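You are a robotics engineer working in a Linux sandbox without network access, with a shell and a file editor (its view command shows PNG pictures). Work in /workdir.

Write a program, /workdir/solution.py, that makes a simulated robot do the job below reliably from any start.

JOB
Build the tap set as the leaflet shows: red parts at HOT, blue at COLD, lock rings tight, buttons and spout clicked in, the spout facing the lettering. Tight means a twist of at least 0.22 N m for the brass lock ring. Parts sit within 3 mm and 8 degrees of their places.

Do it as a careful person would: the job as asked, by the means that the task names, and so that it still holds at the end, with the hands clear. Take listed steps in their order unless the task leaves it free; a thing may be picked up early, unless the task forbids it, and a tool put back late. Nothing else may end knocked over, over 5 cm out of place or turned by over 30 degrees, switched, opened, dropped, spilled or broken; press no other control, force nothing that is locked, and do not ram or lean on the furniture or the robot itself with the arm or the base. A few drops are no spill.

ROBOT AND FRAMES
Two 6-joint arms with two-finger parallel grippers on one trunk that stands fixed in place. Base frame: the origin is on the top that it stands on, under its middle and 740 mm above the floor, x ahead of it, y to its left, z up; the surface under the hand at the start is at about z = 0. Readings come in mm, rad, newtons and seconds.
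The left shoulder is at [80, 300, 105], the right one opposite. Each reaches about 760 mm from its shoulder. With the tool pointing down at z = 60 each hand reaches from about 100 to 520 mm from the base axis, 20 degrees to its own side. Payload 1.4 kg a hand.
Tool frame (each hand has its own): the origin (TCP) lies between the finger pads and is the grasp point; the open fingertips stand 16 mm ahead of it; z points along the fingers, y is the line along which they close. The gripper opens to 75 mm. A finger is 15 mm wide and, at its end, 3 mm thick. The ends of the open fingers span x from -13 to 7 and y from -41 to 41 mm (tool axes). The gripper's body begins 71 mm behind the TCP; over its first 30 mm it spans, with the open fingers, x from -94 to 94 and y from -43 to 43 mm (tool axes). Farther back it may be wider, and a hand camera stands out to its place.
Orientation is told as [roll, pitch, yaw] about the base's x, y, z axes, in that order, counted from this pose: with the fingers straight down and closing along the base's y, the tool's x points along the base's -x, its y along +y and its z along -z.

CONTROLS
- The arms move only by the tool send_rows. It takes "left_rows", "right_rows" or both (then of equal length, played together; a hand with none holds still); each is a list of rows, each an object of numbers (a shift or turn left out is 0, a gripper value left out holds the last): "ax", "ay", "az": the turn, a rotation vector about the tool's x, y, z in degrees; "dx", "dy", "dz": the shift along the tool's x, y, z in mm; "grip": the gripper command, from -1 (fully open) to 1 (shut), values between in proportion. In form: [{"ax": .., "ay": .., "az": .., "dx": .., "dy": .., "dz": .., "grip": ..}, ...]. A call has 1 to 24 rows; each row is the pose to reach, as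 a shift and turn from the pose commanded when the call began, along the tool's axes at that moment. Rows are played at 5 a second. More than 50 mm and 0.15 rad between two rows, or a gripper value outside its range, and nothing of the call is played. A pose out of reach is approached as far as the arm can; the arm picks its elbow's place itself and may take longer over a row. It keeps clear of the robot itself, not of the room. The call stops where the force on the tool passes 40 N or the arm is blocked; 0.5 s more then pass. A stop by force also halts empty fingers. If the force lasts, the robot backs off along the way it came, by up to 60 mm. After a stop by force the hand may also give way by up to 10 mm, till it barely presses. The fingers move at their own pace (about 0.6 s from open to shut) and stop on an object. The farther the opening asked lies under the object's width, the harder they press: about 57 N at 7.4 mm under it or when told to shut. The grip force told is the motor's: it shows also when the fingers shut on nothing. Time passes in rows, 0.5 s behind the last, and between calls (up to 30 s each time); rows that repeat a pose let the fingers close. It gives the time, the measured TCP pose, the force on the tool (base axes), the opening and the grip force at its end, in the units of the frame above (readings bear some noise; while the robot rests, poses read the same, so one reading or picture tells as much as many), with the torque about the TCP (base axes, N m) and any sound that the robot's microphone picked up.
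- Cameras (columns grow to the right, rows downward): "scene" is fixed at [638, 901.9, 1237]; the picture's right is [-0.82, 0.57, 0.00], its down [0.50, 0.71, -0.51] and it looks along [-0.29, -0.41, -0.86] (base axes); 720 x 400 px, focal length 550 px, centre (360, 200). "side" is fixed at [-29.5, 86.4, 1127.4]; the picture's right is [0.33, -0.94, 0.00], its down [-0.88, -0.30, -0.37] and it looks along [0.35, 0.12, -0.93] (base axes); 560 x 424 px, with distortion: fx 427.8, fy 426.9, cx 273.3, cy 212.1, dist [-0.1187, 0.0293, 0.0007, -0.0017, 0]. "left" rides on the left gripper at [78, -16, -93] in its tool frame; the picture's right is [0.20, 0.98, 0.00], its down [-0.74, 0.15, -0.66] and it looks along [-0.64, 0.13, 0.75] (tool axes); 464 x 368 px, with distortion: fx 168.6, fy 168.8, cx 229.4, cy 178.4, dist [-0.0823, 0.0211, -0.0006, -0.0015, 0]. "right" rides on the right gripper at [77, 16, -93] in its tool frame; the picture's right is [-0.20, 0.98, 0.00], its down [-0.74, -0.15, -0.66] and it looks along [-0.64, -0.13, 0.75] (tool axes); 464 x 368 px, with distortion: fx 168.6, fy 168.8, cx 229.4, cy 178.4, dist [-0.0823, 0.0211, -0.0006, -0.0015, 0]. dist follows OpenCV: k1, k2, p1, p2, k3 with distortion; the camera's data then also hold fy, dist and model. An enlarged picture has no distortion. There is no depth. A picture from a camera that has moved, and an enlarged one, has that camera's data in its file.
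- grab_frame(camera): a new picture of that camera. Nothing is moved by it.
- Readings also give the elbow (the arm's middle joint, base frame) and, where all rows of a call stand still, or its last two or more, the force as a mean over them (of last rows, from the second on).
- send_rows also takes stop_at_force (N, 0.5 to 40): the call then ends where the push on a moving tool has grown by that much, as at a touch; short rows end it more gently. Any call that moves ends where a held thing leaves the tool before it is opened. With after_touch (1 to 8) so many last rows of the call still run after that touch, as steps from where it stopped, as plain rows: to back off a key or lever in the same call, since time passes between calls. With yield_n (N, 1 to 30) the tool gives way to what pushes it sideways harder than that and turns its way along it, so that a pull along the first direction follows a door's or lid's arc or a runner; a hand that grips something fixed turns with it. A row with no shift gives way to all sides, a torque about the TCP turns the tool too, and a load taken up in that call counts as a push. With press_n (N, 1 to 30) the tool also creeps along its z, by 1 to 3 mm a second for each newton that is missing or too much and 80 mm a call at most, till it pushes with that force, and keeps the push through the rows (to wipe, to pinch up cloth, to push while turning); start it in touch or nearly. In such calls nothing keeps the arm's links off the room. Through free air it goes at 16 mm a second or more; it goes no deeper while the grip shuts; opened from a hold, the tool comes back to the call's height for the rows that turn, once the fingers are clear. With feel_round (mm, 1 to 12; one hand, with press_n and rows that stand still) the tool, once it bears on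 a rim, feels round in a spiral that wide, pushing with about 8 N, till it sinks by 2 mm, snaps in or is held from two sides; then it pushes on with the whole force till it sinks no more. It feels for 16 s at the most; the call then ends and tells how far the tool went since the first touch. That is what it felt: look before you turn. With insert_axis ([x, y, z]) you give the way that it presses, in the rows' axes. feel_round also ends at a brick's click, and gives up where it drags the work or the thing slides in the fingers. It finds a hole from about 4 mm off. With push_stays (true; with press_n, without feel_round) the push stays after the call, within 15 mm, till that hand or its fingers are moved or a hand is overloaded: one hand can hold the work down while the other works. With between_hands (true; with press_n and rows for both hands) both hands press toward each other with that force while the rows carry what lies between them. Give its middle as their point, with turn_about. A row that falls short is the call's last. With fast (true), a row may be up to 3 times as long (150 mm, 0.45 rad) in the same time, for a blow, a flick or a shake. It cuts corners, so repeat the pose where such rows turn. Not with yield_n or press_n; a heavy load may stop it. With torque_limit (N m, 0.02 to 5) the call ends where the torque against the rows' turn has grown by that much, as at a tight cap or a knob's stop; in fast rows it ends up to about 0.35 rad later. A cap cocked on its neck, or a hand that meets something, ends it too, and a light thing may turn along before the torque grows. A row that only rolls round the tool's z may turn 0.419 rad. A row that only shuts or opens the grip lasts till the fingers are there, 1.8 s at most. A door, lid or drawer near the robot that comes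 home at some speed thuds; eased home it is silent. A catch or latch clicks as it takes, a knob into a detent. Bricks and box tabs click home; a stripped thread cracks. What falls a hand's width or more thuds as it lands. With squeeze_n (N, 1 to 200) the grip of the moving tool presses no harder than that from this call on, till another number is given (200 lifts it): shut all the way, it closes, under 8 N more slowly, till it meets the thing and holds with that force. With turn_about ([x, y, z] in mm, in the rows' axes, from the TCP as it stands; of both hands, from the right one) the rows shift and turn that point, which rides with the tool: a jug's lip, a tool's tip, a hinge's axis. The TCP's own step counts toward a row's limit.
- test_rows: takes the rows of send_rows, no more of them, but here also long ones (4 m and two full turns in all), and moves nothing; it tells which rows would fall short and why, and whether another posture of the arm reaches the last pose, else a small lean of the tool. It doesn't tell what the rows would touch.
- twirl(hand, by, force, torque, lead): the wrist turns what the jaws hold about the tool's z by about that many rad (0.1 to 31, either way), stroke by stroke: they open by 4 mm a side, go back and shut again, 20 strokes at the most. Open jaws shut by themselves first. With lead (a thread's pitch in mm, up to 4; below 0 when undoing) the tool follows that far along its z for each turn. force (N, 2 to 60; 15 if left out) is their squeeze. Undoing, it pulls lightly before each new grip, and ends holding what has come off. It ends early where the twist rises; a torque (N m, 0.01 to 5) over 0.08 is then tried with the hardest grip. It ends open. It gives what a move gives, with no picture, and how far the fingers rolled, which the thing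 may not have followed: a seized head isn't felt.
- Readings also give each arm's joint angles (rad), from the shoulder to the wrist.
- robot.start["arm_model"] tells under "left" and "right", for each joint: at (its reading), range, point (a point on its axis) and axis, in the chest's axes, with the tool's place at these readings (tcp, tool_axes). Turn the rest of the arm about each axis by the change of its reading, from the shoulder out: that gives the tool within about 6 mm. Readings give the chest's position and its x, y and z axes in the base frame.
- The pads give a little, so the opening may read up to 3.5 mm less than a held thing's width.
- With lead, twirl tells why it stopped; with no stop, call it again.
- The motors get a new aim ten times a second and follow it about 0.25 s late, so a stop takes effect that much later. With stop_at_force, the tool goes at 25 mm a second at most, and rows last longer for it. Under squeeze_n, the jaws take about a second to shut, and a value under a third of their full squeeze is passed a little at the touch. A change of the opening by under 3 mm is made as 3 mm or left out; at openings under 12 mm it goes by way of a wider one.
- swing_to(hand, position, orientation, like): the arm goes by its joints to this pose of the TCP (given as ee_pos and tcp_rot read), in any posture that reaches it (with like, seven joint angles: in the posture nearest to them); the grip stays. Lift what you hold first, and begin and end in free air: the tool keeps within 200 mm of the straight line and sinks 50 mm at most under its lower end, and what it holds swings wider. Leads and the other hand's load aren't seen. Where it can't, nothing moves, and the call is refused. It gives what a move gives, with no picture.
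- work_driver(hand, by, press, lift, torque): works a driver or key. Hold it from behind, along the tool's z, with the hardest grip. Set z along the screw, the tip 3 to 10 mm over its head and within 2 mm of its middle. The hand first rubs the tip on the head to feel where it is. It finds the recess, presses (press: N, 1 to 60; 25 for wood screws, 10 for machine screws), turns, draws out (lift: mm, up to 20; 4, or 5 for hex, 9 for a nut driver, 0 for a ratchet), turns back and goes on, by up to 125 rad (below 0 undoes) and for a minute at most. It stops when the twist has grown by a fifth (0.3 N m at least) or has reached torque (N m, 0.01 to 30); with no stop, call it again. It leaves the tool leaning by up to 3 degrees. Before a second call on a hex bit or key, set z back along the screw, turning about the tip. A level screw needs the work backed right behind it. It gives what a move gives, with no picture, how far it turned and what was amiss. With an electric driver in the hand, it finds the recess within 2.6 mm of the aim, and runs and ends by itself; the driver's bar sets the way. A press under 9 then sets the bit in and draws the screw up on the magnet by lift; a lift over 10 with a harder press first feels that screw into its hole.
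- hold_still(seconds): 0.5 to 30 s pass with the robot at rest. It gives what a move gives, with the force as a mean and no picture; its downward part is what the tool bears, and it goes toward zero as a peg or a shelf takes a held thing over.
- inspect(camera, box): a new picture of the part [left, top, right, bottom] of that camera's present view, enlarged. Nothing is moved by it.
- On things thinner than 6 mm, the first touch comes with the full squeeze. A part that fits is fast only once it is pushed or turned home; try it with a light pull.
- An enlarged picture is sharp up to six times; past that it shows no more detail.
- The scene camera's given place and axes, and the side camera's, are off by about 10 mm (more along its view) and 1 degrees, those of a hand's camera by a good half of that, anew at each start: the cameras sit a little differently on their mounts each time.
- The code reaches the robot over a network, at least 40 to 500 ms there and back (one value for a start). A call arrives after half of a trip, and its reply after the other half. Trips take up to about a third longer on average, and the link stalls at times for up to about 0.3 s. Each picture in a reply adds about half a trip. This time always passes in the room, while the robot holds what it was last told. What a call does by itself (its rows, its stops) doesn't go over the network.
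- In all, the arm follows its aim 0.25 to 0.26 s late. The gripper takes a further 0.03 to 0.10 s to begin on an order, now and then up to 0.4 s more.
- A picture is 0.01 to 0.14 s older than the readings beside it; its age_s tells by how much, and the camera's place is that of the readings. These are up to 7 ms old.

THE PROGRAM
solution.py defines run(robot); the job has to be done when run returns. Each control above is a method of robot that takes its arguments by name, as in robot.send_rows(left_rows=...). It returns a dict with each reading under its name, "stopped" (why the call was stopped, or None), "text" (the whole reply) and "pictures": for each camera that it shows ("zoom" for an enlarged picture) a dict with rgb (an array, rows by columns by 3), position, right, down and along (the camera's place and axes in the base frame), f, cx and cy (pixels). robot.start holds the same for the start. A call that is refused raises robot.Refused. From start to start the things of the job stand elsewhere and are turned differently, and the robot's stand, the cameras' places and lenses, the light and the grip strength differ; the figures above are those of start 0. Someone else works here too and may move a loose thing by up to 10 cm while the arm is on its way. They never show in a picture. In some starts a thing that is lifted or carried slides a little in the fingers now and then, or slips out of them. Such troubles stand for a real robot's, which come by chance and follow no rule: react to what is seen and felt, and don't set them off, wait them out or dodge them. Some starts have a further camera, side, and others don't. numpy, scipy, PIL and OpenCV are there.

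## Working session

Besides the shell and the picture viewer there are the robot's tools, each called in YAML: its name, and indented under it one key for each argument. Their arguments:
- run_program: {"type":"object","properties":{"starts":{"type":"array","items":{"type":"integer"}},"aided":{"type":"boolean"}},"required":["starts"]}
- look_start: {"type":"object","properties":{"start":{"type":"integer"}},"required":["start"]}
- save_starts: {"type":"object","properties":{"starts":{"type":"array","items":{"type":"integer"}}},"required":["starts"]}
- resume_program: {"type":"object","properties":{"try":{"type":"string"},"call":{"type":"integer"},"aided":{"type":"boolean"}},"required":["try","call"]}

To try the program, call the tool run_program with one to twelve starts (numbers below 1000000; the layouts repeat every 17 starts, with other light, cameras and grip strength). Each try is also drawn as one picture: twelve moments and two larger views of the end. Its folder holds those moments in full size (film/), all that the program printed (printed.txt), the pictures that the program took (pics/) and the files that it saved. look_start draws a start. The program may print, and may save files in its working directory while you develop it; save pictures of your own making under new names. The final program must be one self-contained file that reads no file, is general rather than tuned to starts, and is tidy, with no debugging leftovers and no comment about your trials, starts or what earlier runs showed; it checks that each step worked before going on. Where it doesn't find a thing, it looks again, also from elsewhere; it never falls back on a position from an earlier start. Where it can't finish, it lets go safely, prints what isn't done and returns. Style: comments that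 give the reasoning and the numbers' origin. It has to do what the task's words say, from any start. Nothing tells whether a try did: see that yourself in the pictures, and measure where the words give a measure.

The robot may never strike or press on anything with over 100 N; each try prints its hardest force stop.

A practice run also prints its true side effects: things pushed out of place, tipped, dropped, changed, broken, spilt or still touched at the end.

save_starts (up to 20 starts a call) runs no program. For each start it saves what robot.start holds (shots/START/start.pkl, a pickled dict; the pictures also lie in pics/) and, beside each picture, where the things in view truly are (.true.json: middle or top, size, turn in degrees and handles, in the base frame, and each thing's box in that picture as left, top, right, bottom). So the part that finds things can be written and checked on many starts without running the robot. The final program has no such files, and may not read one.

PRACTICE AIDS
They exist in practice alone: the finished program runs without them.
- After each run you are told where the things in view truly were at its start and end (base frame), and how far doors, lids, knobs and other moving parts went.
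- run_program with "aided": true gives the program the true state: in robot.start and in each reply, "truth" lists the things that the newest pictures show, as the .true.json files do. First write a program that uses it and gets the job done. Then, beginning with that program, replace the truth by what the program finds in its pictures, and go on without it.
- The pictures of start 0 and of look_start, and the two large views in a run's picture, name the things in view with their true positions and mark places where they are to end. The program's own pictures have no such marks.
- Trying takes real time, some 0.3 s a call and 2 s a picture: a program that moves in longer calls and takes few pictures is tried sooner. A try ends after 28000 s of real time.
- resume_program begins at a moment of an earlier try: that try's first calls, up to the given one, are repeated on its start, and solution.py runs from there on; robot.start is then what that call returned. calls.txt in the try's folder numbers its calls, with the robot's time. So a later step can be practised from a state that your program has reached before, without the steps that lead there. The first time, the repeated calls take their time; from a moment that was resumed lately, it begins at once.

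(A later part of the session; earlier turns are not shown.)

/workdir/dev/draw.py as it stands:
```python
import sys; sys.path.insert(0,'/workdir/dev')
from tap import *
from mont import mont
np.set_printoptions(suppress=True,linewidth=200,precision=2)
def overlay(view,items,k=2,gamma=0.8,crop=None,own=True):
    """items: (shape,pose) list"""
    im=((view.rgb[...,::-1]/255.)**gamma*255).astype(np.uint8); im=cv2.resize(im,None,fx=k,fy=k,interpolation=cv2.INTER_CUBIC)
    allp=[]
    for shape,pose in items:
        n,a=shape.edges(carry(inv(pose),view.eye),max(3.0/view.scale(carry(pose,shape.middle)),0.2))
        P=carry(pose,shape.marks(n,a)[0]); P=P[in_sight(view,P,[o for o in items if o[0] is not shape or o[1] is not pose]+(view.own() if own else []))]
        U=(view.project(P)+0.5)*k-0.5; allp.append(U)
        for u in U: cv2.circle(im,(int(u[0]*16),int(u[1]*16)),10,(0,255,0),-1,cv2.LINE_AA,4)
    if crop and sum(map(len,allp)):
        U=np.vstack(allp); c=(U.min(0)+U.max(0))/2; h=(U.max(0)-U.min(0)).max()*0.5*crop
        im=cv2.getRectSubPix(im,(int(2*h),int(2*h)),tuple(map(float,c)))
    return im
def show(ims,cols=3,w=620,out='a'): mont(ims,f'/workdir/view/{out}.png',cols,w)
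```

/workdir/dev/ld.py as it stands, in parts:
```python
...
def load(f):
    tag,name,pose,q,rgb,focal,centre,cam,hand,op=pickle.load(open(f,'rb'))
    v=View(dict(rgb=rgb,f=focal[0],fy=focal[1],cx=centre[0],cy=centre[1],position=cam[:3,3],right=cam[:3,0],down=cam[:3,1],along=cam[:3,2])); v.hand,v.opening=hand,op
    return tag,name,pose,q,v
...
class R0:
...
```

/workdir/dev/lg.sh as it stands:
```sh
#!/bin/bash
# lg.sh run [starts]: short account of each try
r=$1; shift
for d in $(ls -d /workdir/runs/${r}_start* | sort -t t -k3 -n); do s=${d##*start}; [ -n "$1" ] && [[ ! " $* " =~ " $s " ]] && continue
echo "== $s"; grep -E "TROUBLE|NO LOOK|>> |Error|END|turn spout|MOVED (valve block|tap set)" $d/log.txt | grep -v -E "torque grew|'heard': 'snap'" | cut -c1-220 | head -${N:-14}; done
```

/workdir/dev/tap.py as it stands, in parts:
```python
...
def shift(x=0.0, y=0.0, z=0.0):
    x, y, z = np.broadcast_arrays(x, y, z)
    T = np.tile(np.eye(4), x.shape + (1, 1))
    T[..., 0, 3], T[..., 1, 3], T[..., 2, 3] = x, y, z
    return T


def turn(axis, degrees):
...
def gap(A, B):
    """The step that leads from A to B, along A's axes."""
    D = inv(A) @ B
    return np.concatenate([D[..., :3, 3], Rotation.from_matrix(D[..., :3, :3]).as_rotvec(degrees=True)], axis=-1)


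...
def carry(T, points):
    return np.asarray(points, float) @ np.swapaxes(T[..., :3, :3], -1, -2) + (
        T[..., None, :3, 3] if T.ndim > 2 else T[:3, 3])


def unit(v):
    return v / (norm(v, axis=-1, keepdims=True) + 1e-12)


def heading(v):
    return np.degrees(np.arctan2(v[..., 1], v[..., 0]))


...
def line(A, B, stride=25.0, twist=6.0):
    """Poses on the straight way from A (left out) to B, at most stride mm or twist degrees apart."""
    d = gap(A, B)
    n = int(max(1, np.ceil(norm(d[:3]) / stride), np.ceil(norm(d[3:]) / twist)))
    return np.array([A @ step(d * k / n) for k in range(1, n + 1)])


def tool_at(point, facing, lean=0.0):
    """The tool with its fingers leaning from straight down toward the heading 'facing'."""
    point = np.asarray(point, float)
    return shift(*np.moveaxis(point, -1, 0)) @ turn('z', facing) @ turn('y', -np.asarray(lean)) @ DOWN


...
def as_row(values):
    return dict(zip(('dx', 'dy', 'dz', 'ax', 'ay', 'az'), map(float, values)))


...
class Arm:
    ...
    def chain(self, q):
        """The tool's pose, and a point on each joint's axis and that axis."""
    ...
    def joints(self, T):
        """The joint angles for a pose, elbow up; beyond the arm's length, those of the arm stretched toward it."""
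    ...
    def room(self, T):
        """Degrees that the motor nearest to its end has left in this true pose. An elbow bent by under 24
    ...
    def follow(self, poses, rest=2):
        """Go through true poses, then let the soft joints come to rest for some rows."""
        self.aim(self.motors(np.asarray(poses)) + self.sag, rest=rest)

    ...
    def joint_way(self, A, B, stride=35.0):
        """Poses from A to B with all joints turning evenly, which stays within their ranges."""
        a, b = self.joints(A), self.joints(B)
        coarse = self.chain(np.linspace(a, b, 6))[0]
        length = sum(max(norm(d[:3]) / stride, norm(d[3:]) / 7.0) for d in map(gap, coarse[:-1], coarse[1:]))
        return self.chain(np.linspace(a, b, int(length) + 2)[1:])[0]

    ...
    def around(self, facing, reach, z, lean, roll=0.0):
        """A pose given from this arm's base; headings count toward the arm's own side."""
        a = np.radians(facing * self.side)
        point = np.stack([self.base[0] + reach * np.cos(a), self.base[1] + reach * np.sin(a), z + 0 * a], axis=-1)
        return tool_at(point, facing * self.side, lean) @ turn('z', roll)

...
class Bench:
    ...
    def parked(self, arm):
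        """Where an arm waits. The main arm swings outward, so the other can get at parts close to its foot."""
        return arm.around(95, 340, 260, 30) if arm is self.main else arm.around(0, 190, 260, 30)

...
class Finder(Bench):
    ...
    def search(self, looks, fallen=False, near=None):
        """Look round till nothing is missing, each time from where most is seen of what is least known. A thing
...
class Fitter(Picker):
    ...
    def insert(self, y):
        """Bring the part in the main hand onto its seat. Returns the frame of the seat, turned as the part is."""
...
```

run_program:
  starts: [1,2,3,5,6,7,8,12,15]
  aided: true

```text
start 1: the program ran to its end; ended at 1322 s after 853 calls; force stops 0; side effects: none; picture: runs/040_start1/film.png
truly, at the start (base frame, mm): red valve middle [265.0, -119.0, 38.0], turned 97.0 degrees; silver bell cover middle [320.0, -497.0, 19.0], turned -30.0 degrees; gold cross handle middle [148.0, -547.0, 11.0], turned -168.0 degrees; blue valve middle [149.0, -157.0, 38.0], turned 38.0 degrees; silver bell cover middle [231.0, -293.0, 19.0], turned -81.0 degrees; gold cross handle middle [492.0, -636.0, 11.0], turned 34.0 degrees; gold spout collar middle [514.0, 209.0, 7.0], turned 43.0 degrees; brass lock ring middle [249.0, 191.0, 8.0], turned -28.0 degrees; red button middle [267.0, -191.0, 6.0], turned 16.0 degrees; brass lock ring middle [377.0, 182.0, 8.0], turned 83.0 degrees; blue button middle [194.0, -221.0, 6.0], turned 89.0 degrees; silver spout middle [497.0, 65.0, 14.0], turned 90.0 degrees; tap set leaflet middle [618.0, -321.0, 133.0], turned -93.0 degrees; valve block middle [344.0, 55.0, 13.0], turned -90.0 degrees
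truly, at the end (base frame, mm): red valve middle [338.0, -100.0, 86.0], turned 91.0 degrees; silver bell cover middle [339.0, -301.0, 75.0], turned -58.0 degrees; gold cross handle middle [339.0, -100.0, 105.0], turned -90.0 degrees; blue valve middle [339.0, -300.0, 86.0], turned 0.0 degrees; silver bell cover middle [339.0, -100.0, 75.0], turned 169.0 degrees; gold cross handle middle [339.0, -301.0, 105.0], turned 90.0 degrees; gold spout collar middle [339.0, -200.0, 63.0], turned -145.0 degrees; brass lock ring middle [339.0, -300.0, 69.0], turned -124.0 degrees; red button middle [338.0, -100.0, 122.0], turned 34.0 degrees; brass lock ring middle [339.0, -100.0, 69.0], turned 25.0 degrees; blue button middle [339.0, -300.0, 122.0], turned 100.0 degrees; silver spout middle [302.0, -201.0, 116.0], turned -89.0 degrees; valve block middle [344.0, 53.0, 13.0], turned -91.0 degrees
lock ring: the lock ring is not where it was
The tap set is built.

start 2: the program ran to its end; ended at 1159 s after 780 calls; force stops 0; side effects: none; picture: runs/040_start2/film.png
truly, at the start (base frame, mm): red valve middle [414.0, -231.0, 38.0], turned 102.0 degrees; silver bell cover middle [412.0, -366.0, 19.0], turned 167.0 degrees; gold cross handle middle [357.0, -628.0, 11.0], turned -65.0 degrees; blue valve middle [547.0, -23.0, 38.0], turned 53.0 degrees; silver bell cover middle [209.0, -473.0, 19.0], turned -22.0 degrees; gold cross handle middle [325.0, -510.0, 11.0], turned 129.0 degrees; gold spout collar middle [439.0, 106.0, 7.0], turned 33.0 degrees; brass lock ring middle [158.0, 73.0, 8.0], turned 178.0 degrees; red button middle [121.0, -145.0, 6.0], turned -156.0 degrees; brass lock ring middle [329.0, 184.0, 8.0], turned -18.0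 degrees; blue button middle [182.0, -374.0, 6.0], turned 32.0 degrees; silver spout middle [348.0, -60.0, 25.0], turned -60.0 degrees; valve block middle [252.0, -11.0, 13.0], turned -86.0 degrees; tap set leaflet middle [591.0, -320.0, 133.0], turned -91.0 degrees
truly, at the end (base frame, mm): red valve middle [339.0, -200.0, 86.0], turned 90.0 degrees; silver bell cover middle [339.0, -200.0, 75.0], turned 101.0 degrees; gold cross handle middle [339.0, -400.0, 105.0], turned 0.0 degrees; blue valve middle [339.0, -400.0, 86.0], turned 2.0 degrees; silver bell cover middle [339.0, -400.0, 75.0], turned 113.0 degrees; gold cross handle middle [339.0, -200.0, 105.0], turned 90.0 degrees; gold spout collar middle [339.0, -299.0, 63.0], turned 9.0 degrees; brass lock ring middle [339.0, -200.0, 69.0], turned 112.0 degrees; red button middle [339.0, -200.0, 122.0], turned -86.0 degrees; brass lock ring middle [339.0, -400.0, 69.0], turned -106.0 degrees; blue button middle [339.0, -400.0, 122.0], turned 104.0 degrees; silver spout middle [302.0, -300.0, 116.0], turned -90.0 degrees; valve block middle [251.0, -11.0, 13.0], turned -86.0 degrees
The tap set is built.

start 3: the program ran to its end; ended at 1351 s after 920 calls; force stops 0; side effects: none; picture: runs/040_start3/film.png
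truly, at the start (base frame, mm): red valve middle [406.0, 212.0, 38.0], turned 127.0 degrees; silver bell cover middle [292.0, 0.0, 19.0], turned -34.0 degrees; gold cross handle middle [409.0, -98.0, 11.0], turned -110.0 degrees; blue valve middle [148.0, 221.0, 38.0], turned 67.0 degrees; silver bell cover middle [422.0, 98.0, 19.0], turned 153.0 degrees; gold cross handle middle [232.0, -191.0, 11.0], turned -39.0 degrees; gold spout collar middle [118.0, 492.0, 7.0], turned 169.0 degrees; brass lock ring middle [230.0, 620.0, 8.0], turned -41.0 degrees; red button middle [209.0, 435.0, 6.0], turned 31.0 degrees; brass lock ring middle [361.0, 636.0, 8.0], turned -96.0 degrees; blue button middle [183.0, 266.0, 6.0], turned 34.0 degrees; silver spout middle [362.0, 413.0, 44.0], turned 69.0 degrees; tap set leaflet middle [627.0, 214.0, 133.0], turned -102.0 degrees; valve block middle [344.0, 508.0, 13.0], turned -89.0 degrees
truly, at the end (base frame, mm): red valve middle [339.0, 350.0, 86.0], turned 89.0 degrees; silver bell cover middle [339.0, 150.0, 75.0], turned -5.0 degrees; gold cross handle middle [339.0, 350.0, 105.0], turned -90.0 degrees; blue valve middle [338.0, 150.0, 86.0], turned 90.0 degrees; silver bell cover middle [339.0, 350.0, 75.0], turned 162.0 degrees; gold cross handle middle [339.0, 150.0, 105.0], turned 0.0 degrees; gold spout collar middle [339.0, 249.0, 63.0], turned 91.0 degrees; brass lock ring middle [339.0, 150.0, 69.0], turned 125.0 degrees; red button middle [339.0, 350.0, 122.0], turned -81.0 degrees; brass lock ring middle [339.0, 350.0, 69.0], turned -155.0 degrees; blue button middle [338.0, 150.0, 122.0], turned 59.0 degrees; silver spout middle [302.0, 250.0, 116.0], turned -90.0 degrees; valve block middle [344.0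, 508.0, 13.0], turned -89.0 degrees
blue valve: the blue valve does not go onto its seat
The tap set is built.

start 5: the program ran to its end; ended at 1115 s after 795 calls; force stops 0; side effects: none; picture: runs/040_start5/film.png
truly, at the start (base frame, mm): red valve middle [218.0, -254.0, 38.0], turned 57.0 degrees; silver bell cover middle [461.0, -582.0, 19.0], turned -175.0 degrees; gold cross handle middle [427.0, -686.0, 11.0], turned 18.0 degrees; blue valve middle [272.0, -299.0, 38.0], turned 105.0 degrees; silver bell cover middle [295.0, -681.0, 19.0], turned 1.0 degrees; gold cross handle middle [119.0, -426.0, 11.0], turned 139.0 degrees; gold spout collar middle [491.0, 47.0, 7.0], turned 152.0 degrees; brass lock ring middle [121.0, 89.0, 8.0], turned 89.0 degrees; red button middle [209.0, -193.0, 6.0], turned -142.0 degrees; brass lock ring middle [292.0, 103.0, 8.0], turned -18.0 degrees; blue button middle [266.0, -226.0, 6.0], turned -48.0 degrees; silver spout middle [361.0, -78.0, 72.0], turned -10.0 degrees; tap set leaflet middle [609.0, -268.0, 133.0], turned -69.0 degrees; valve block middle [304.0, -27.0, 13.0], turned -100.0 degrees
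truly, at the end (base frame, mm): red valve middle [339.0, -200.0, 86.0], turned 0.0 degrees; silver bell cover middle [339.0, -200.0, 75.0], turned -112.0 degrees; gold cross handle middle [339.0, -400.0, 105.0], turned 90.0 degrees; silver bell cover middle [339.0, -400.0, 75.0], turned 41.0 degrees; gold cross handle middle [339.0, -200.0, 105.0], turned 89.0 degrees; gold spout collar middle [340.0, -300.0, 63.0], turned 143.0 degrees; brass lock ring middle [339.0, -400.0, 69.0], turned -27.0 degrees; red button middle [339.0, -200.0, 122.0], turned -108.0 degrees; brass lock ring middle [339.0, -200.0, 69.0], turned 15.0 degrees; blue button middle [339.0, -400.0, 122.0], turned -57.0 degrees; silver spout middle [302.0, -300.0, 116.0], turned -90.0 degrees; valve block middle [305.0, -28.0, 13.0], turned -101.0 degrees
The tap set is built.

start 6: the program ran to its end; ended at 2427 s after 1583 calls; force stops 0; side effects: none; picture: runs/040_start6/film.png
truly, at the start (base frame, mm): red valve middle [109.0, -68.0, 38.0], turned -40.0 degrees; silver bell cover middle [412.0, -630.0, 19.0], turned 42.0 degrees; gold cross handle middle [342.0, -512.0, 11.0], turned -37.0 degrees; blue valve middle [178.0, -29.0, 38.0], turned 107.0 degrees; silver bell cover middle [490.0, -541.0, 19.0], turned 80.0 degrees; gold cross handle middle [128.0, -589.0, 11.0], turned -85.0 degrees; gold spout collar middle [507.0, 77.0, 7.0], turned -29.0 degrees; brass lock ring middle [157.0, 136.0, 8.0], turned -8.0 degrees; red button middle [206.0, -140.0, 6.0], turned 107.0 degrees; brass lock ring middle [263.0, 219.0, 8.0], turned -64.0 degrees; blue button middle [214.0, -263.0, 6.0], turned -107.0 degrees; silver spout middle [422.0, 5.0, 14.0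], turned -15.0 degrees; tap set leaflet middle [637.0, -239.0, 133.0], turned -100.0 degrees; valve block middle [344.0, 55.0, 13.0], turned -90.0 degrees
truly, at the end (base frame, mm): red valve middle [339.0, -99.0, 86.0], turned -90.0 degrees; silver bell cover middle [412.0, -630.0, 19.0], turned 42.0 degrees; gold cross handle middle [342.0, -512.0, 11.0], turned -37.0 degrees; blue valve middle [339.0, -300.0, 86.0], turned 0.0 degrees; gold cross handle middle [128.0, -589.0, 11.0], turned -85.0 degrees; gold spout collar middle [507.0, 77.0, 7.0], turned -29.0 degrees; red button middle [206.0, -140.0, 6.0], turned 107.0 degrees; brass lock ring middle [161.0, 10.0, 8.0], turned -49.0 degrees; blue button middle [214.0, -263.0, 6.0], turned -107.0 degrees; silver spout middle [422.0, 5.0, 14.0], turned -15.0 degrees; valve block middle [344.0, 55.0, 13.0], turned -90.0 degrees
lock ring: the right arm stopped: stopped in row 11 (right hand): the held thing left the tool; the commanded pose is now the measured one
lock ring: no grip on the lock ring lets it be fitted
lock ring: no grip on the lock ring lets it be fitted
lock ring: the right arm stopped: stopped in row 8 (right hand): the held thing left the tool; the commanded pose is now the measured one
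lock ring: the right arm stopped: stopped in row 7 (right hand): the held thing left the tool; the commanded pose is now the measured one
lock ring: no grip on the lock ring lets it be fitted
lock ring: no grip on the lock ring lets it be fitted
lock ring: no grip on the lock ring lets it be fitted
Not done: the lock ring is not fitted, nor is any part that comes after it.

start 7: the program ran to its end; ended at 1459 s after 935 calls; force stops 0; side effects: none; picture: runs/040_start7/film.png
truly, at the start (base frame, mm): red valve middle [66.0, 52.0, 38.0], turned -21.0 degrees; silver bell cover middle [126.0, -414.0, 19.0], turned 122.0 degrees; gold cross handle middle [334.0, -548.0, 11.0], turned 21.0 degrees; blue valve middle [406.0, -97.0, 38.0], turned -8.0 degrees; silver bell cover middle [307.0, -425.0, 19.0], turned 89.0 degrees; gold cross handle middle [173.0, -558.0, 11.0], turned -122.0 degrees; gold spout collar middle [458.0, 190.0, 7.0], turned -56.0 degrees; brass lock ring middle [136.0, 197.0, 8.0], turned 158.0 degrees; red button middle [234.0, -130.0, 6.0], turned 33.0 degrees; brass lock ring middle [264.0, 146.0, 8.0], turned 131.0 degrees; blue button middle [172.0, -178.0, 6.0], turned 95.0 degrees; silver spout middle [435.0, 53.0, 31.0], turned 35.0 degrees; tap set leaflet middle [578.0, -172.0, 133.0], turned -88.0 degrees; valve block middle [344.0, 55.0, 13.0], turned -91.0 degrees
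truly, at the end (base frame, mm): red valve middle [339.0, -100.0, 86.0], turned -90.0 degrees; silver bell cover middle [339.0, -300.0, 75.0], turned 40.0 degrees; gold cross handle middle [339.0, -100.0, 105.0], turned 90.0 degrees; blue valve middle [339.0, -300.0, 86.0], turned -1.0 degrees; silver bell cover middle [338.0, -100.0, 75.0], turned 159.0 degrees; gold cross handle middle [339.0, -300.0, 105.0], turned -90.0 degrees; gold spout collar middle [340.0, -199.0, 63.0], turned 148.0 degrees; brass lock ring middle [339.0, -300.0, 69.0], turned -45.0 degrees; red button middle [339.0, -100.0, 122.0], turned -4.0 degrees; brass lock ring middle [339.0, -100.0, 69.0], turned 127.0 degrees; blue button middle [339.0, -300.0, 122.0], turned -46.0 degrees; silver spout middle [302.0, -200.0, 116.0], turned -90.0 degrees; valve block middle [344.0, 55.0, 13.0], turned -91.0 degrees
The tap set is built.

start 8: the program ran to its end; ended at 1405 s after 861 calls; force stops 0; side effects: none; picture: runs/040_start8/film.png
truly, at the start (base frame, mm): red valve middle [480.0, 92.0, 38.0], turned 8.0 degrees; silver bell cover middle [220.0, -351.0, 19.0], turned 75.0 degrees; gold cross handle middle [225.0, -554.0, 11.0], turned 165.0 degrees; blue valve middle [425.0, -91.0, 38.0], turned 101.0 degrees; silver bell cover middle [440.0, -278.0, 19.0], turned -43.0 degrees; gold cross handle middle [405.0, -434.0, 11.0], turned -162.0 degrees; gold spout collar middle [225.0, 198.0, 7.0], turned 60.0 degrees; brass lock ring middle [380.0, 267.0, 8.0], turned -126.0 degrees; brass lock ring middle [477.0, 243.0, 8.0], turned -65.0 degrees; silver spout middle [602.0, 89.0, 14.0], turned -125.0 degrees; tap set leaflet middle [630.0, -243.0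, 133.0], turned -101.0 degrees; valve block middle [344.0, 55.0, 13.0], turned -90.0 degrees
truly, at the end (base frame, mm): red valve middle [339.0, -101.0, 86.0], turned -180.0 degrees; silver bell cover middle [339.0, -300.0, 75.0], turned 70.0 degrees; gold cross handle middle [339.0, -300.0, 105.0], turned 180.0 degrees; blue valve middle [338.0, -300.0, 86.0], turned 90.0 degrees; silver bell cover middle [339.0, -100.0, 75.0], turned -56.0 degrees; gold cross handle middle [339.0, -101.0, 105.0], turned -90.0 degrees; gold spout collar middle [339.0, -200.0, 63.0], turned -37.0 degrees; brass lock ring middle [339.0, -100.0, 69.0], turned 115.0 degrees; red button middle [339.0, -101.0, 122.0], turned 74.0 degrees; brass lock ring middle [339.0, -300.0, 69.0], turned 129.0 degrees; blue button middle [338.0, -300.0, 122.0], turned -133.0 degrees; silver spout middle [302.0, -201.0, 116.0], turned -89.0 degrees; valve block middle [344.0, 55.0, 13.0], turned -90.0 degrees
lock ring: the lock ring is not where it was
The tap set is built.

start 12: the program ran to its end; ended at 1222 s after 943 calls; force stops 0; side effects: none; picture: runs/040_start12/film.png
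truly, at the start (base frame, mm): red valve middle [312.0, 143.0, 38.0], turned -12.0 degrees; silver bell cover middle [295.0, -435.0, 19.0], turned -76.0 degrees; gold cross handle middle [411.0, -645.0, 11.0], turned 105.0 degrees; blue valve middle [184.0, -67.0, 38.0], turned 91.0 degrees; silver bell cover middle [450.0, -219.0, 19.0], turned -100.0 degrees; gold cross handle middle [315.0, -560.0, 11.0], turned 59.0 degrees; gold spout collar middle [163.0, 66.0, 7.0], turned -89.0 degrees; brass lock ring middle [180.0, 238.0, 8.0], turned 177.0 degrees; red button middle [185.0, -18.0, 6.0], turned 175.0 degrees; brass lock ring middle [413.0, 236.0, 8.0], turned -59.0 degrees; blue button middle [235.0, -171.0, 6.0], turned -6.0 degrees; silver spout middle [454.0, 78.0, 14.0], turned 164.0 degrees; tap set leaflet middle [631.0, -249.0, 133.0], turned -81.0 degrees; valve block middle [342.0, 69.0, 13.0], turned -92.0 degrees
truly, at the end (base frame, mm): red valve middle [339.0, -100.0, 86.0], turned -90.0 degrees; silver bell cover middle [340.0, -300.0, 75.0], turned -111.0 degrees; gold cross handle middle [339.0, -300.0, 105.0], turned -180.0 degrees; blue valve middle [339.0, -300.0, 86.0], turned 0.0 degrees; silver bell cover middle [339.0, -101.0, 75.0], turned -70.0 degrees; gold cross handle middle [339.0, -100.0, 105.0], turned 90.0 degrees; gold spout collar middle [340.0, -200.0, 63.0], turned -140.0 degrees; brass lock ring middle [339.0, -300.0, 69.0], turned 122.0 degrees; red button middle [339.0, -100.0, 122.0], turned 160.0 degrees; brass lock ring middle [339.0, -100.0, 69.0], turned 176.0 degrees; blue button middle [339.0, -300.0, 122.0], turned 163.0 degrees; silver spout middle [302.0, -199.0, 116.0], turned -92.0 degrees; valve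 block middle [342.0, 69.0, 13.0], turned -92.0 degrees
The tap set is built.

start 15: the program ran to its end; ended at 470 s after 403 calls; force stops 0; side effects: none; picture: runs/040_start15/film.png
truly, at the start (base frame, mm): red valve middle [218.0, 205.0, 38.0], turned 20.0 degrees; silver bell cover middle [217.0, -433.0, 19.0], turned 169.0 degrees; gold cross handle middle [87.0, -626.0, 11.0], turned -61.0 degrees; blue valve middle [9.0, -122.0, 38.0], turned 21.0 degrees; silver bell cover middle [244.0, -559.0, 19.0], turned 166.0 degrees; gold cross handle middle [322.0, -260.0, 11.0], turned -133.0 degrees; gold spout collar middle [378.0, 91.0, 7.0], turned 115.0 degrees; brass lock ring middle [-19.0, 207.0, 8.0], turned 46.0 degrees; red button middle [122.0, -127.0, 6.0], turned 16.0 degrees; brass lock ring middle [162.0, 180.0, 8.0], turned 62.0 degrees; blue button middle [159.0, -238.0, 6.0], turned 140.0 degrees; silver spout middle [262.0, -9.0, 72.0], turned -2.0 degrees; tap set leaflet middle [518.0, -198.0, 133.0], turned -95.0 degrees; valve block middle [199.0, 33.0, 13.0], turned -92.0 degrees
truly, at the end (base frame, mm): red valve middle [239.0, -100.0, 86.0], turned -180.0 degrees; silver bell cover middle [217.0, -433.0, 19.0], turned 169.0 degrees; gold cross handle middle [87.0, -626.0, 11.0], turned -61.0 degrees; blue valve middle [239.0, -299.0, 86.0], turned -91.0 degrees; silver bell cover middle [244.0, -559.0, 19.0], turned 166.0 degrees; gold cross handle middle [322.0, -260.0, 11.0], turned -133.0 degrees; gold spout collar middle [378.0, 91.0, 7.0], turned 115.0 degrees; brass lock ring middle [-19.0, 207.0, 8.0], turned 46.0 degrees; red button middle [122.0, -127.0, 6.0], turned 16.0 degrees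; brass lock ring middle [162.0, 180.0, 8.0], turned 62.0 degrees; silver spout middle [262.0, -9.0, 72.0], turned -2.0 degrees; valve block middle [199.0, 33.0, 13.0], turned -92.0 degrees
lock ring: the right arm cannot get there
lock ring: the right arm cannot get there
lock ring: the right arm cannot get there
lock ring: the right arm cannot get there
lock ring: the right arm cannot get there
lock ring: the right arm cannot get there
lock ring: the right arm cannot get there
lock ring: the right arm cannot get there
Not done: the lock ring is not fitted, nor is any part that comes after it.
```

```bash
cd /workdir; N=20 dev/lg.sh 040 | cut -c1-170
```

```text
== 1
 269 TROUBLE the lock ring is not where it was
1170 MOVED valve block [344.  55.  13.] -> [344.  53.  13.] yaw -90.0 -91.0 tilt 0 since 1168
1267 turn spout -101.51 -102.55 -29.86 [ 0.54  0.12  2.03 -0.34 -0.72 -0.  ] [ -4.57  -7.35 113.49]
1296 turn spout -29.78 -32.52 0.00 [ 1.36  0.09  1.28  0.37 -0.72  0.  ] [-0.39  0.   77.97]
END 128.794388551
== 2
 769 MOVED tap set leaflet [ 591. -320.  133.] -> [ 595. -321.  133.] yaw -91.0 -90.0 tilt 0 since 767
1133 turn spout -60.26 -59.24 0.00 [ 1.35 -0.05 -0.22  0.39 -0.63  0.  ] [-0.39  0.   77.97]
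END 114.684882708
== 3
 351 TROUBLE the blue valve does not go onto its seat
1325 turn spout 0.09 0.50 0.00 [ 1.41  0.46  2.14 -0.19 -1.03 -0.  ] [-0.39  0.   77.97]
END 127.894790834
== 5
1084 turn spout 0.49 0.65 0.00 [ 1.44  0.92  1.34  0.22 -1.11  0.  ] [-0.39  0.   77.97]
END 102.370972491
== 6
 528 >> send_rows {'stopped': 'stopped in row 11 (right hand): the held thing left the tool; the commanded pose is now the measured one'}
 528 TROUBLE the right arm stopped: stopped in row 11 (right hand): the held thing left the tool; the commanded pose is now the measured one
 827 TROUBLE no grip on the lock ring lets it be fitted
1139 TROUBLE no grip on the lock ring lets it be fitted
1422 >> send_rows {'stopped': 'stopped in row 8 (right hand): the held thing left the tool; the commanded pose is now the measured one'}
1422 TROUBLE the right arm stopped: stopped in row 8 (right hand): the held thing left the tool; the commanded pose is now the measured one
1490 >> send_rows {'stopped': 'stopped in row 7 (right hand): the held thing left the tool; the commanded pose is now the measured one', 'heard': 'thud'}
1491 TROUBLE the right arm stopped: stopped in row 7 (right hand): the held thing left the tool; the commanded pose is now the measured one
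1804 TROUBLE no grip on the lock ring lets it be fitted
2121 TROUBLE no grip on the lock ring lets it be fitted
2412 TROUBLE no grip on the lock ring lets it be fitted
END 412.175067697
== 7
1405 turn spout -120.96 -121.42 -34.56 [ 0.41  1.09  0.98  0.57 -0.52  0.  ] [-15.53  -4.16 121.93]
1432 turn spout -34.34 -34.22 0.00 [ 1.48 -0.31  1.59 -0.7  -0.7  -0.  ] [-0.39  0.   77.97]
END 151.862788239
== 8
 397 TROUBLE the lock ring is not where it was
1344 turn spout -140.51 -142.43 -40.98 [ 1.89  0.47  2.07  0.65 -2.78  0.02] [ 1.57 -0.   66.9 ]
1376 turn spout -41.50 -40.42 0.00 [ 1.53  0.04 -0.73  0.17 -0.57  0.  ] [-0.39  0.   77.97]
END 128.468293657
== 12
1193 turn spout 60.13 59.83 0.00 [ 0.87  0.2   0.08  0.54 -0.55  0.  ] [-0.39  0.   77.97]
END 118.349980601
== 15
 431 >> send_rows {'right hand out of reach, approached as far as the arm can': 'row 1 (row 1: the arm would meet the other arm; short by 11.0 mm and 0.035 rad)'}
 433 >> send_rows {'right hand out of reach, approached as far as the arm can': 'row 2 (row 2: the arm would meet the other arm; short by 9.0 mm and 0.017 rad)'}
 434 TROUBLE the right arm cannot get there
 440 >> send_rows {'right hand out of reach, approached as far as the arm can': 'row 4 (row 4: the arm would meet the other arm; short by 11.0 mm and 0.035 rad)'}
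 440 TROUBLE the right arm cannot get there
 444 >> send_rows {'right hand out of reach, approached as far as the arm can': 'row 1 (row 1: the arm would meet the other arm; short by 19.0 mm and 0.07 rad)'}
 444 TROUBLE the right arm cannot get there
 448 >> send_rows {'right hand out of reach, approached as far as the arm can': 'row 1 (row 1: the arm would meet the other arm; short by 17.0 mm and 0.07 rad)'}
 448 TROUBLE the right arm cannot get there
 452 >> send_rows {'right hand out of reach, approached as far as the arm can': 'row 1 (row 1: the arm would meet the other arm; short by 13.0 mm and 0.035 rad)'}
 452 TROUBLE the right arm cannot get there
 454 >> send_rows {'right hand out of reach, approached as far as the arm can': 'row 1 (row 1: the arm would meet the other arm; short by 3.0 mm and 0.0 rad)'}
 456 >> send_rows {'right hand out of reach, approached as far as the arm can': 'row 1 (row 1: the arm would meet the other arm; short by 17.0 mm and 0.052 rad)'}
 456 TROUBLE the right arm cannot get there
 458 >> send_rows {'right hand out of reach, approached as far as the arm can': 'row 2 (row 2: the arm would meet the other arm; short by 3.0 mm and 0.0 rad)'}
 460 >> send_rows {'right hand out of reach, approached as far as the arm can': 'row 1 (row 1: the arm would meet the other arm; short by 21.0 mm and 0.07 rad)'}
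 460 TROUBLE the right arm cannot get there
 464 >> send_rows {'right hand out of reach, approached as far as the arm can': 'row 1 (row 1: the arm would meet the other arm; short by 19.0 mm and 0.07 rad)'}
 464 TROUBLE the right arm cannot get there
 468 >> send_rows {'right hand out of reach, approached as far as the arm can': 'row 1 (row 1: the arm would meet the other arm; short by 15.0 mm and 0.052 rad)'}
```

```bash
cd /workdir; awk '$1>=490 && $1<=830' runs/040_start6/log.txt | grep -v -E "scan|seed" | cut -c1-170
```

```text
 490 #85 held lock ring 0.68 [-1.07  0.36 -0.05 -0.02 -0.06  0.54] [ 0.04  0.36 16.77]
 500 costs 19.83 inf
 500 grip right lock ring [134.45  37.06   8.09] lean 0.30 opening 52.00
 515 #86 seen lock ring 0.70 [-1.15 -0.01  0.08  0.31  0.92 -1.03]
 522 MOVED brass lock ring [134.  36.   8.] -> [132.  37.   8.] yaw -115.0 -116.0 tilt 0 since 521
 524 #87 held lock ring 0.68 [-0.13  0.44  0.35 -0.46 -0.49 -0.83] [-1.03 -0.19 14.46]
 528 >> send_rows {'stopped': 'stopped in row 11 (right hand): the held thing left the tool; the commanded pose is now the measured one'}
 528 TROUBLE the right arm stopped: stopped in row 11 (right hand): the held thing left the tool; the commanded pose is now the measured one
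 537 #91 try lock ring 0.54 0.98 0.97 [ 302. -221.   70.]
 537 FOUND lock ring [ 299.43 -220.66   64.39]
 537 STEP lock ring -100.00
 537 costs inf 966.28
 537 move to [ 251.34 -550.61   16.  ] 180.00
 537 grip right lock ring [ 299.43 -220.66   64.39] lean 0.31 opening 52.00
 547 #92 seen lock ring 0.58 [ 0.72  1.31  1.35 -0.24  0.63  1.15]
 557 #93 held lock ring 0.58 [-0.22  0.32  0.14  0.33  1.56 -2.3 ] [-0.23 -0.22 -0.28]
 562 #94 held lock ring 0.59 [ 0.   -0.01  0.02 -0.04 -0.03 -0.23] [-0.24 -0.22 -0.27]
 572 costs inf 961.87
 572 move to [ 199.82 -606.58   16.  ] 180.00
 572 grip right lock ring [ 251.91 -551.16    8.08] lean 0.26 opening 52.00
 580 #95 seen lock ring 0.62 [-0.17  0.01  1.8  -0.26  1.7   2.14]
 591 #96 held lock ring 0.59 [-0.53  0.3   0.21 -0.54  0.26 -2.32] [ 0.57 -0.2   0.62]
 595 #97 held lock ring 0.59 [ 0.05  0.06  0.03  0.19 -0.1  -1.43] [ 0.53 -0.27  0.65]
 606 costs inf 961.25
 606 move to [163.53  10.86  16.  ] 180.00
 606 grip right lock ring [ 200.84 -606.08    8.06] lean 0.22 opening 52.00
 613 #98 seen lock ring 0.60 [-0.5  -1.18  1.85 -0.21  1.69  0.09]
 624 #99 held lock ring 0.59 [ 0.03  0.23  0.85 -0.12  0.42 -1.28] [-0.4  -0.23  1.06]
 633 #100 held lock ring 0.58 [-0.07 -0.04 -0.08 -0.29  0.2  -0.66] [-0.34 -0.17  0.99]
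 645 costs inf 962.26
 645 move to [ 234.76 -576.35   16.  ] 180.00
 645 grip right lock ring [163.55  11.74   8.03] lean 0.11 opening 52.00
 653 #101 seen lock ring 0.61 [-0.52 -0.86  0.54  0.88  1.43  0.55]
 661 #102 held lock ring 0.57 [ 0.67 -0.28  0.08  1.06  0.24  0.26] [-1.01 -0.33  0.54]
 670 #103 held lock ring 0.58 [ 0.01 -0.04  0.01 -0.13 -0.08  1.47] [-1.04 -0.32  0.55]
 682 costs inf 965.40
 682 move to [ 273.69 -546.79   16.  ] 180.00
 682 grip right lock ring [ 234.58 -574.93    8.04] lean 0.13 opening 52.00
 689 #104 seen lock ring 0.61 [-1.45 -0.75  1.75  1.5   0.83 -1.8 ]
 702 #105 held lock ring 0.58 [ 0.23 -0.09  0.72  0.4   0.64  0.86] [-0.27 -0.18  0.12]
 706 #106 held lock ring 0.59 [ 0.01 -0.02  0.   -0.05 -0.06 -2.08] [-0.3  -0.19  0.13]
 717 costs inf 963.32
 717 move to [ 212.71 -592.42   16.  ] 180.00
 717 grip right lock ring [ 273.81 -546.24    8.06] lean 0.21 opening 52.00
 726 #107 seen lock ring 0.59 [ 0.47  1.51  2.48 -0.76  1.56  0.88]
 735 #108 held lock ring 0.59 [-0.36  0.21  0.12 -0.31  0.78 -0.36] [ 0.22 -0.21  0.38]
 739 #109 held lock ring 0.59 [-0.01 -0.07 -0.02 -0.3  -0.01 -1.54] [ 0.23 -0.14  0.37]
 751 costs inf 961.70
 751 move to [193.04  -3.87  16.  ] 180.00
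 751 grip right lock ring [ 214.31 -591.87    8.06] lean 0.21 opening 52.00
 758 #110 seen lock ring 0.62 [-0.25  0.51  2.05 -1.25  1.2   0.17]
 771 #111 held lock ring 0.58 [ 0.02  0.29  0.54 -0.14  0.42 -0.79] [-0.3  -0.27  1.06]
 779 #112 held lock ring 0.56 [-0.05 -0.12 -0.2  -0.38 -0.18  0.26] [-0.2  -0.18  0.86]
 789 costs inf 963.94
 789 move to [ 204.95 -598.05   16.  ] 180.00
 789 grip right lock ring [193.83  -2.83   8.11] lean 0.37 opening 52.00
 797 #113 seen lock ring 0.62 [-1.53  1.75  0.39 -1.38  0.92  2.7 ]
 808 #114 held lock ring 0.57 [ 0.44  0.45  0.28 -0.74  0.17  0.1 ] [-0.33 -0.17  0.38]
 817 #115 held lock ring 0.62 [-1.84 -1.16  7.6  -0.78  2.04  1.67] [ 1.78 -0.15  7.99]
 827 TROUBLE no grip on the lock ring lets it be fitted
```

```bash
cd /workdir; cat > solution.py <<'E'
import sys,re; sys.path.insert(0,'/workdir/dev')
from devlog import *
class J(Dev,Fitter): pass
@guarded
def run(robot):
    j=J(robot); j.main=j.arms[1]; out=[]; R=np.random.default_rng(1)
    for arm in j.arms:
        arm.follow(line(arm.pose, shift(z=45) @ arm.pose @ turn('y', -10)), 0)
        arm.follow(arm.joint_way(arm.pose, arm.around(0, 230, 230, 30)), 3)
    for arm in j.arms[::-1]:
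        other=j.other(arm)
        other.follow(other.joint_way(other.pose,j.parked(other)),3); arm.follow(arm.joint_way(arm.pose,arm.around(-60,300,250,30)),3)
        n=0
        while n<160:
            p=other.base*[1,1,0]+[R.uniform(-100,300),R.uniform(-60,120)*arm.side,R.uniform(15,200)]
            f=heading(p-arm.base); T=tool_at(p,f+R.uniform(-40,40),R.uniform(0,50))@turn('z',R.uniform(-110,110))
            d=unit((arm.base-p)*[1,1,0]); P=shift(*np.outer(np.arange(21)[::-1]*10,d).T)@T
            P=P[arm.room(P)>1]
            if len(P)<8: continue
            way=[*arm.joint_way(arm.pose,P[0],400)[::-1][::max(1,len(arm.joint_way(arm.pose,P[0],400))//3+1)][::-1]][-3:]; k=len(way); way+=list(P)
            t=robot.test_rows(**{arm.name+'_rows':[as_row(gap(arm.command,T)) for T in way]})['text']; n+=1
            m=re.search(r'\(row (\d+): ([^;]*); short by ([\d.]+)',t)
            if m and int(m[1])-1>k: out.append((arm.name,way[int(m[1])-1],way[int(m[1])-2],m[2],float(m[3]),other.pose))
            elif not m: out.append((arm.name,way[-1],way[-1],'free',0,other.pose))
    pickle.dump(out,open('bound.pkl','wb'))
E
```

```text
(no output)
```

run_program:
  starts: [15]

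```text
start 15: the program ran to its end; ended at 66 s after 329 calls; force stops 0; side effects: none; picture: runs/041_start15/film.png
truly, at the start (base frame, mm): red valve middle [218.0, 205.0, 38.0], turned 20.0 degrees; silver bell cover middle [217.0, -433.0, 19.0], turned 169.0 degrees; gold cross handle middle [87.0, -626.0, 11.0], turned -61.0 degrees; blue valve middle [9.0, -122.0, 38.0], turned 21.0 degrees; silver bell cover middle [244.0, -559.0, 19.0], turned 166.0 degrees; gold cross handle middle [322.0, -260.0, 11.0], turned -133.0 degrees; gold spout collar middle [378.0, 91.0, 7.0], turned 115.0 degrees; brass lock ring middle [-19.0, 207.0, 8.0], turned 46.0 degrees; red button middle [122.0, -127.0, 6.0], turned 16.0 degrees; brass lock ring middle [162.0, 180.0, 8.0], turned 62.0 degrees; blue button middle [159.0, -238.0, 6.0], turned 140.0 degrees; silver spout middle [262.0, -9.0, 72.0], turned -2.0 degrees; tap set leaflet middle [518.0, -198.0, 133.0], turned -95.0 degrees; valve block middle [199.0, 33.0, 13.0], turned -92.0 degrees
truly, at the end (base frame, mm): red valve middle [218.0, 205.0, 38.0], turned 20.0 degrees; silver bell cover middle [217.0, -433.0, 19.0], turned 169.0 degrees; gold cross handle middle [87.0, -626.0, 11.0], turned -61.0 degrees; blue valve middle [9.0, -122.0, 38.0], turned 21.0 degrees; silver bell cover middle [244.0, -559.0, 19.0], turned 166.0 degrees; gold cross handle middle [322.0, -260.0, 11.0], turned -133.0 degrees; gold spout collar middle [378.0, 91.0, 7.0], turned 115.0 degrees; brass lock ring middle [-19.0, 207.0, 8.0], turned 46.0 degrees; red button middle [122.0, -127.0, 6.0], turned 16.0 degrees; brass lock ring middle [162.0, 180.0, 8.0], turned 62.0 degrees; blue button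 middle [159.0, -238.0, 6.0], turned 140.0 degrees; silver spout middle [262.0, -9.0, 72.0], turned -2.0 degrees; valve block middle [199.0, 33.0, 13.0], turned -92.0 degrees; tap set leaflet middle [518.0, -198.0, 133.0], turned -95.0 degrees
```

```bash
cd /workdir; cat runs/041_start15/log.txt | head; cat > /tmp/a.py <<'E'
import sys; sys.path.insert(0,'/workdir/dev')
from ld import *
import collections
B=pickle.load(open('/workdir/runs/041_start15/bound.pkl','rb'))
print(collections.Counter((b[0],b[3]) for b in B))
j=Fitter(R0(15)); j.main=j.arms[1]
def segd(p,a,b):
    t=np.clip((p-a)@(b-a)/((b-a)@(b-a)),0,1); return norm(p-a-t*(b-a))
def feats(arm,T,O):
    other=j.other(arm); P=other.chain(other.joints(O))[1]
    segs=[(P[0]*[1,1,0],P[1]),(P[1],P[2]),(P[2],P[3]),(P[3],P[4]),(P[4],O[:3,3])]
    Q=arm.chain(arm.joints(T))[1]
    pts=dict(tcp=T[:3,3],b40=carry(T,[0,0,-40]),b80=carry(T,[0,0,-80]),cam=carry(T,[41,0,-117]),cam2=carry(T,[78,0,-93]),heel=carry(T,[-60,0,-90]),wr=Q[4],w3=Q[3])
    return {k:[segd(p,*s) for s in segs] for k,p in pts.items()}
for name in ('right','left'):
  arm=j.arms[name=='right']; n=0
  for b in B:
    if b[0]==name and 'other' in b[3] and n<22:
        n+=1; F=feats(arm,b[1],b[5]); print(name[0],'%2.0f'%b[4],' '.join('%s %3.0f/%d'%(k,min(v),np.argmin(v)) for k,v in F.items()))
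E
python3 /tmp/a.py
```

```text
Counter({('left', 'free'): 99, ('right', 'free'): 63, ('right', 'the arm would meet the other arm'): 40, ('left', "the arm would meet the robot's body"): 20, ('right', "the arm would meet the robot's body"): 8, ('left', 'the arm would meet the other arm'): 6})
r  8 tcp 178/4 b40 163/4 b80 158/4 cam 189/1 cam2 175/1 heel 123/4 wr 153/4 w3 186/4
r 13 tcp 101/0 b40 128/1 b80 155/1 cam 164/1 cam2 139/1 heel 120/4 wr 148/4 w3 178/4
r  7 tcp  65/1 b40  90/1 b80 121/1 cam 173/1 cam2 175/1 heel  95/1 wr 161/2 w3 188/2
r 11 tcp  71/1 b40  99/1 b80 129/1 cam 178/1 cam2 177/1 heel 113/1 wr 176/1 w3 223/2
r  4 tcp 172/4 b40 163/4 b80 164/4 cam 209/4 cam2 239/4 heel 114/4 wr 160/4 w3 198/4
r  7 tcp 151/0 b40 155/0 b80 169/0 cam 205/1 cam2 214/0 heel 113/4 wr 146/4 w3 178/4
r  5 tcp 148/0 b40 148/4 b80 134/4 cam 132/4 cam2 102/1 heel 152/4 wr 153/4 w3 175/4
r  9 tcp 175/4 b40 164/4 b80 162/4 cam 207/4 cam2 239/4 heel 108/4 wr 154/4 w3 194/4
r  6 tcp 117/0 b40 132/0 b80 137/1 cam 158/1 cam2 178/1 heel 124/1 wr 153/1 w3 186/1
r  4 tcp  79/1 b40 103/1 b80 128/1 cam 159/1 cam2 137/4 heel 144/1 wr 183/1 w3 217/2
r  7 tcp 194/0 b40 201/0 b80 184/4 cam 206/4 cam2 244/4 heel 141/4 wr 135/4 w3 149/4
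r  5 tcp 255/4 b40 225/4 b80 200/4 cam 211/4 cam2 250/4 heel 163/4 wr 136/4 w3 140/4
r  8 tcp 109/1 b40 124/1 b80 141/1 cam 189/1 cam2 212/1 heel 106/1 wr 153/1 w3 166/2
r 11 tcp 139/0 b40 158/0 b80 175/4 cam 212/4 cam2 240/0 heel 117/4 wr 141/4 w3 169/4
r  5 tcp  99/1 b40 111/1 b80 126/1 cam 179/1 cam2 203/1 heel  78/1 wr 130/1 w3 159/2
r  9 tcp 102/0 b40 116/0 b80 139/1 cam 148/4 cam2 161/4 heel 105/1 wr 161/1 w3 167/4
r  8 tcp 115/1 b40 132/1 b80 149/1 cam 198/1 cam2 183/4 heel 112/1 wr 154/2 w3 180/2
r  5 tcp 185/0 b40 195/0 b80 196/4 cam 231/4 cam2 269/4 heel 138/4 wr 154/4 w3 168/4
r 10 tcp 130/0 b40 136/1 b80 137/1 cam 166/1 cam2 193/1 heel 109/1 wr 138/1 w3 167/1
r  4 tcp  72/1 b40  95/1 b80 124/1 cam 154/1 cam2 139/4 heel 150/1 wr 199/1 w3 238/2
r  5 tcp  79/1 b40 101/1 b80 124/1 cam 165/1 cam2 175/1 heel 118/1 wr 160/1 w3 174/2
r 11 tcp  94/0 b40 113/1 b80 134/1 cam 156/4 cam2 162/4 heel  90/1 wr 145/1 w3 164/2
l 11 tcp 158/0 b40 154/0 b80 157/0 cam 196/0 cam2 216/0 heel 116/1 wr 143/1 w3 189/1
l 12 tcp  96/0 b40 107/0 b80 118/0 cam  96/1 cam2  67/1 heel 176/0 wr 177/1 w3 192/1
l  7 tcp  49/1 b40  80/1 b80 111/1 cam 165/1 cam2 170/1 heel  83/1 wr 152/1 w3 202/1
l 12 tcp  73/0 b40  88/1 b80 103/1 cam 115/1 cam2 114/1 heel 137/1 wr 152/1 w3 182/1
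l  6 tcp 102/1 b40 121/1 b80 140/1 cam 190/1 cam2 210/1 heel 106/1 wr 154/1 w3 190/1
l 12 tcp  83/0 b40 103/1 b80 126/1 cam 181/1 cam2 197/0 heel  92/1 wr 157/1 w3 199/1
```

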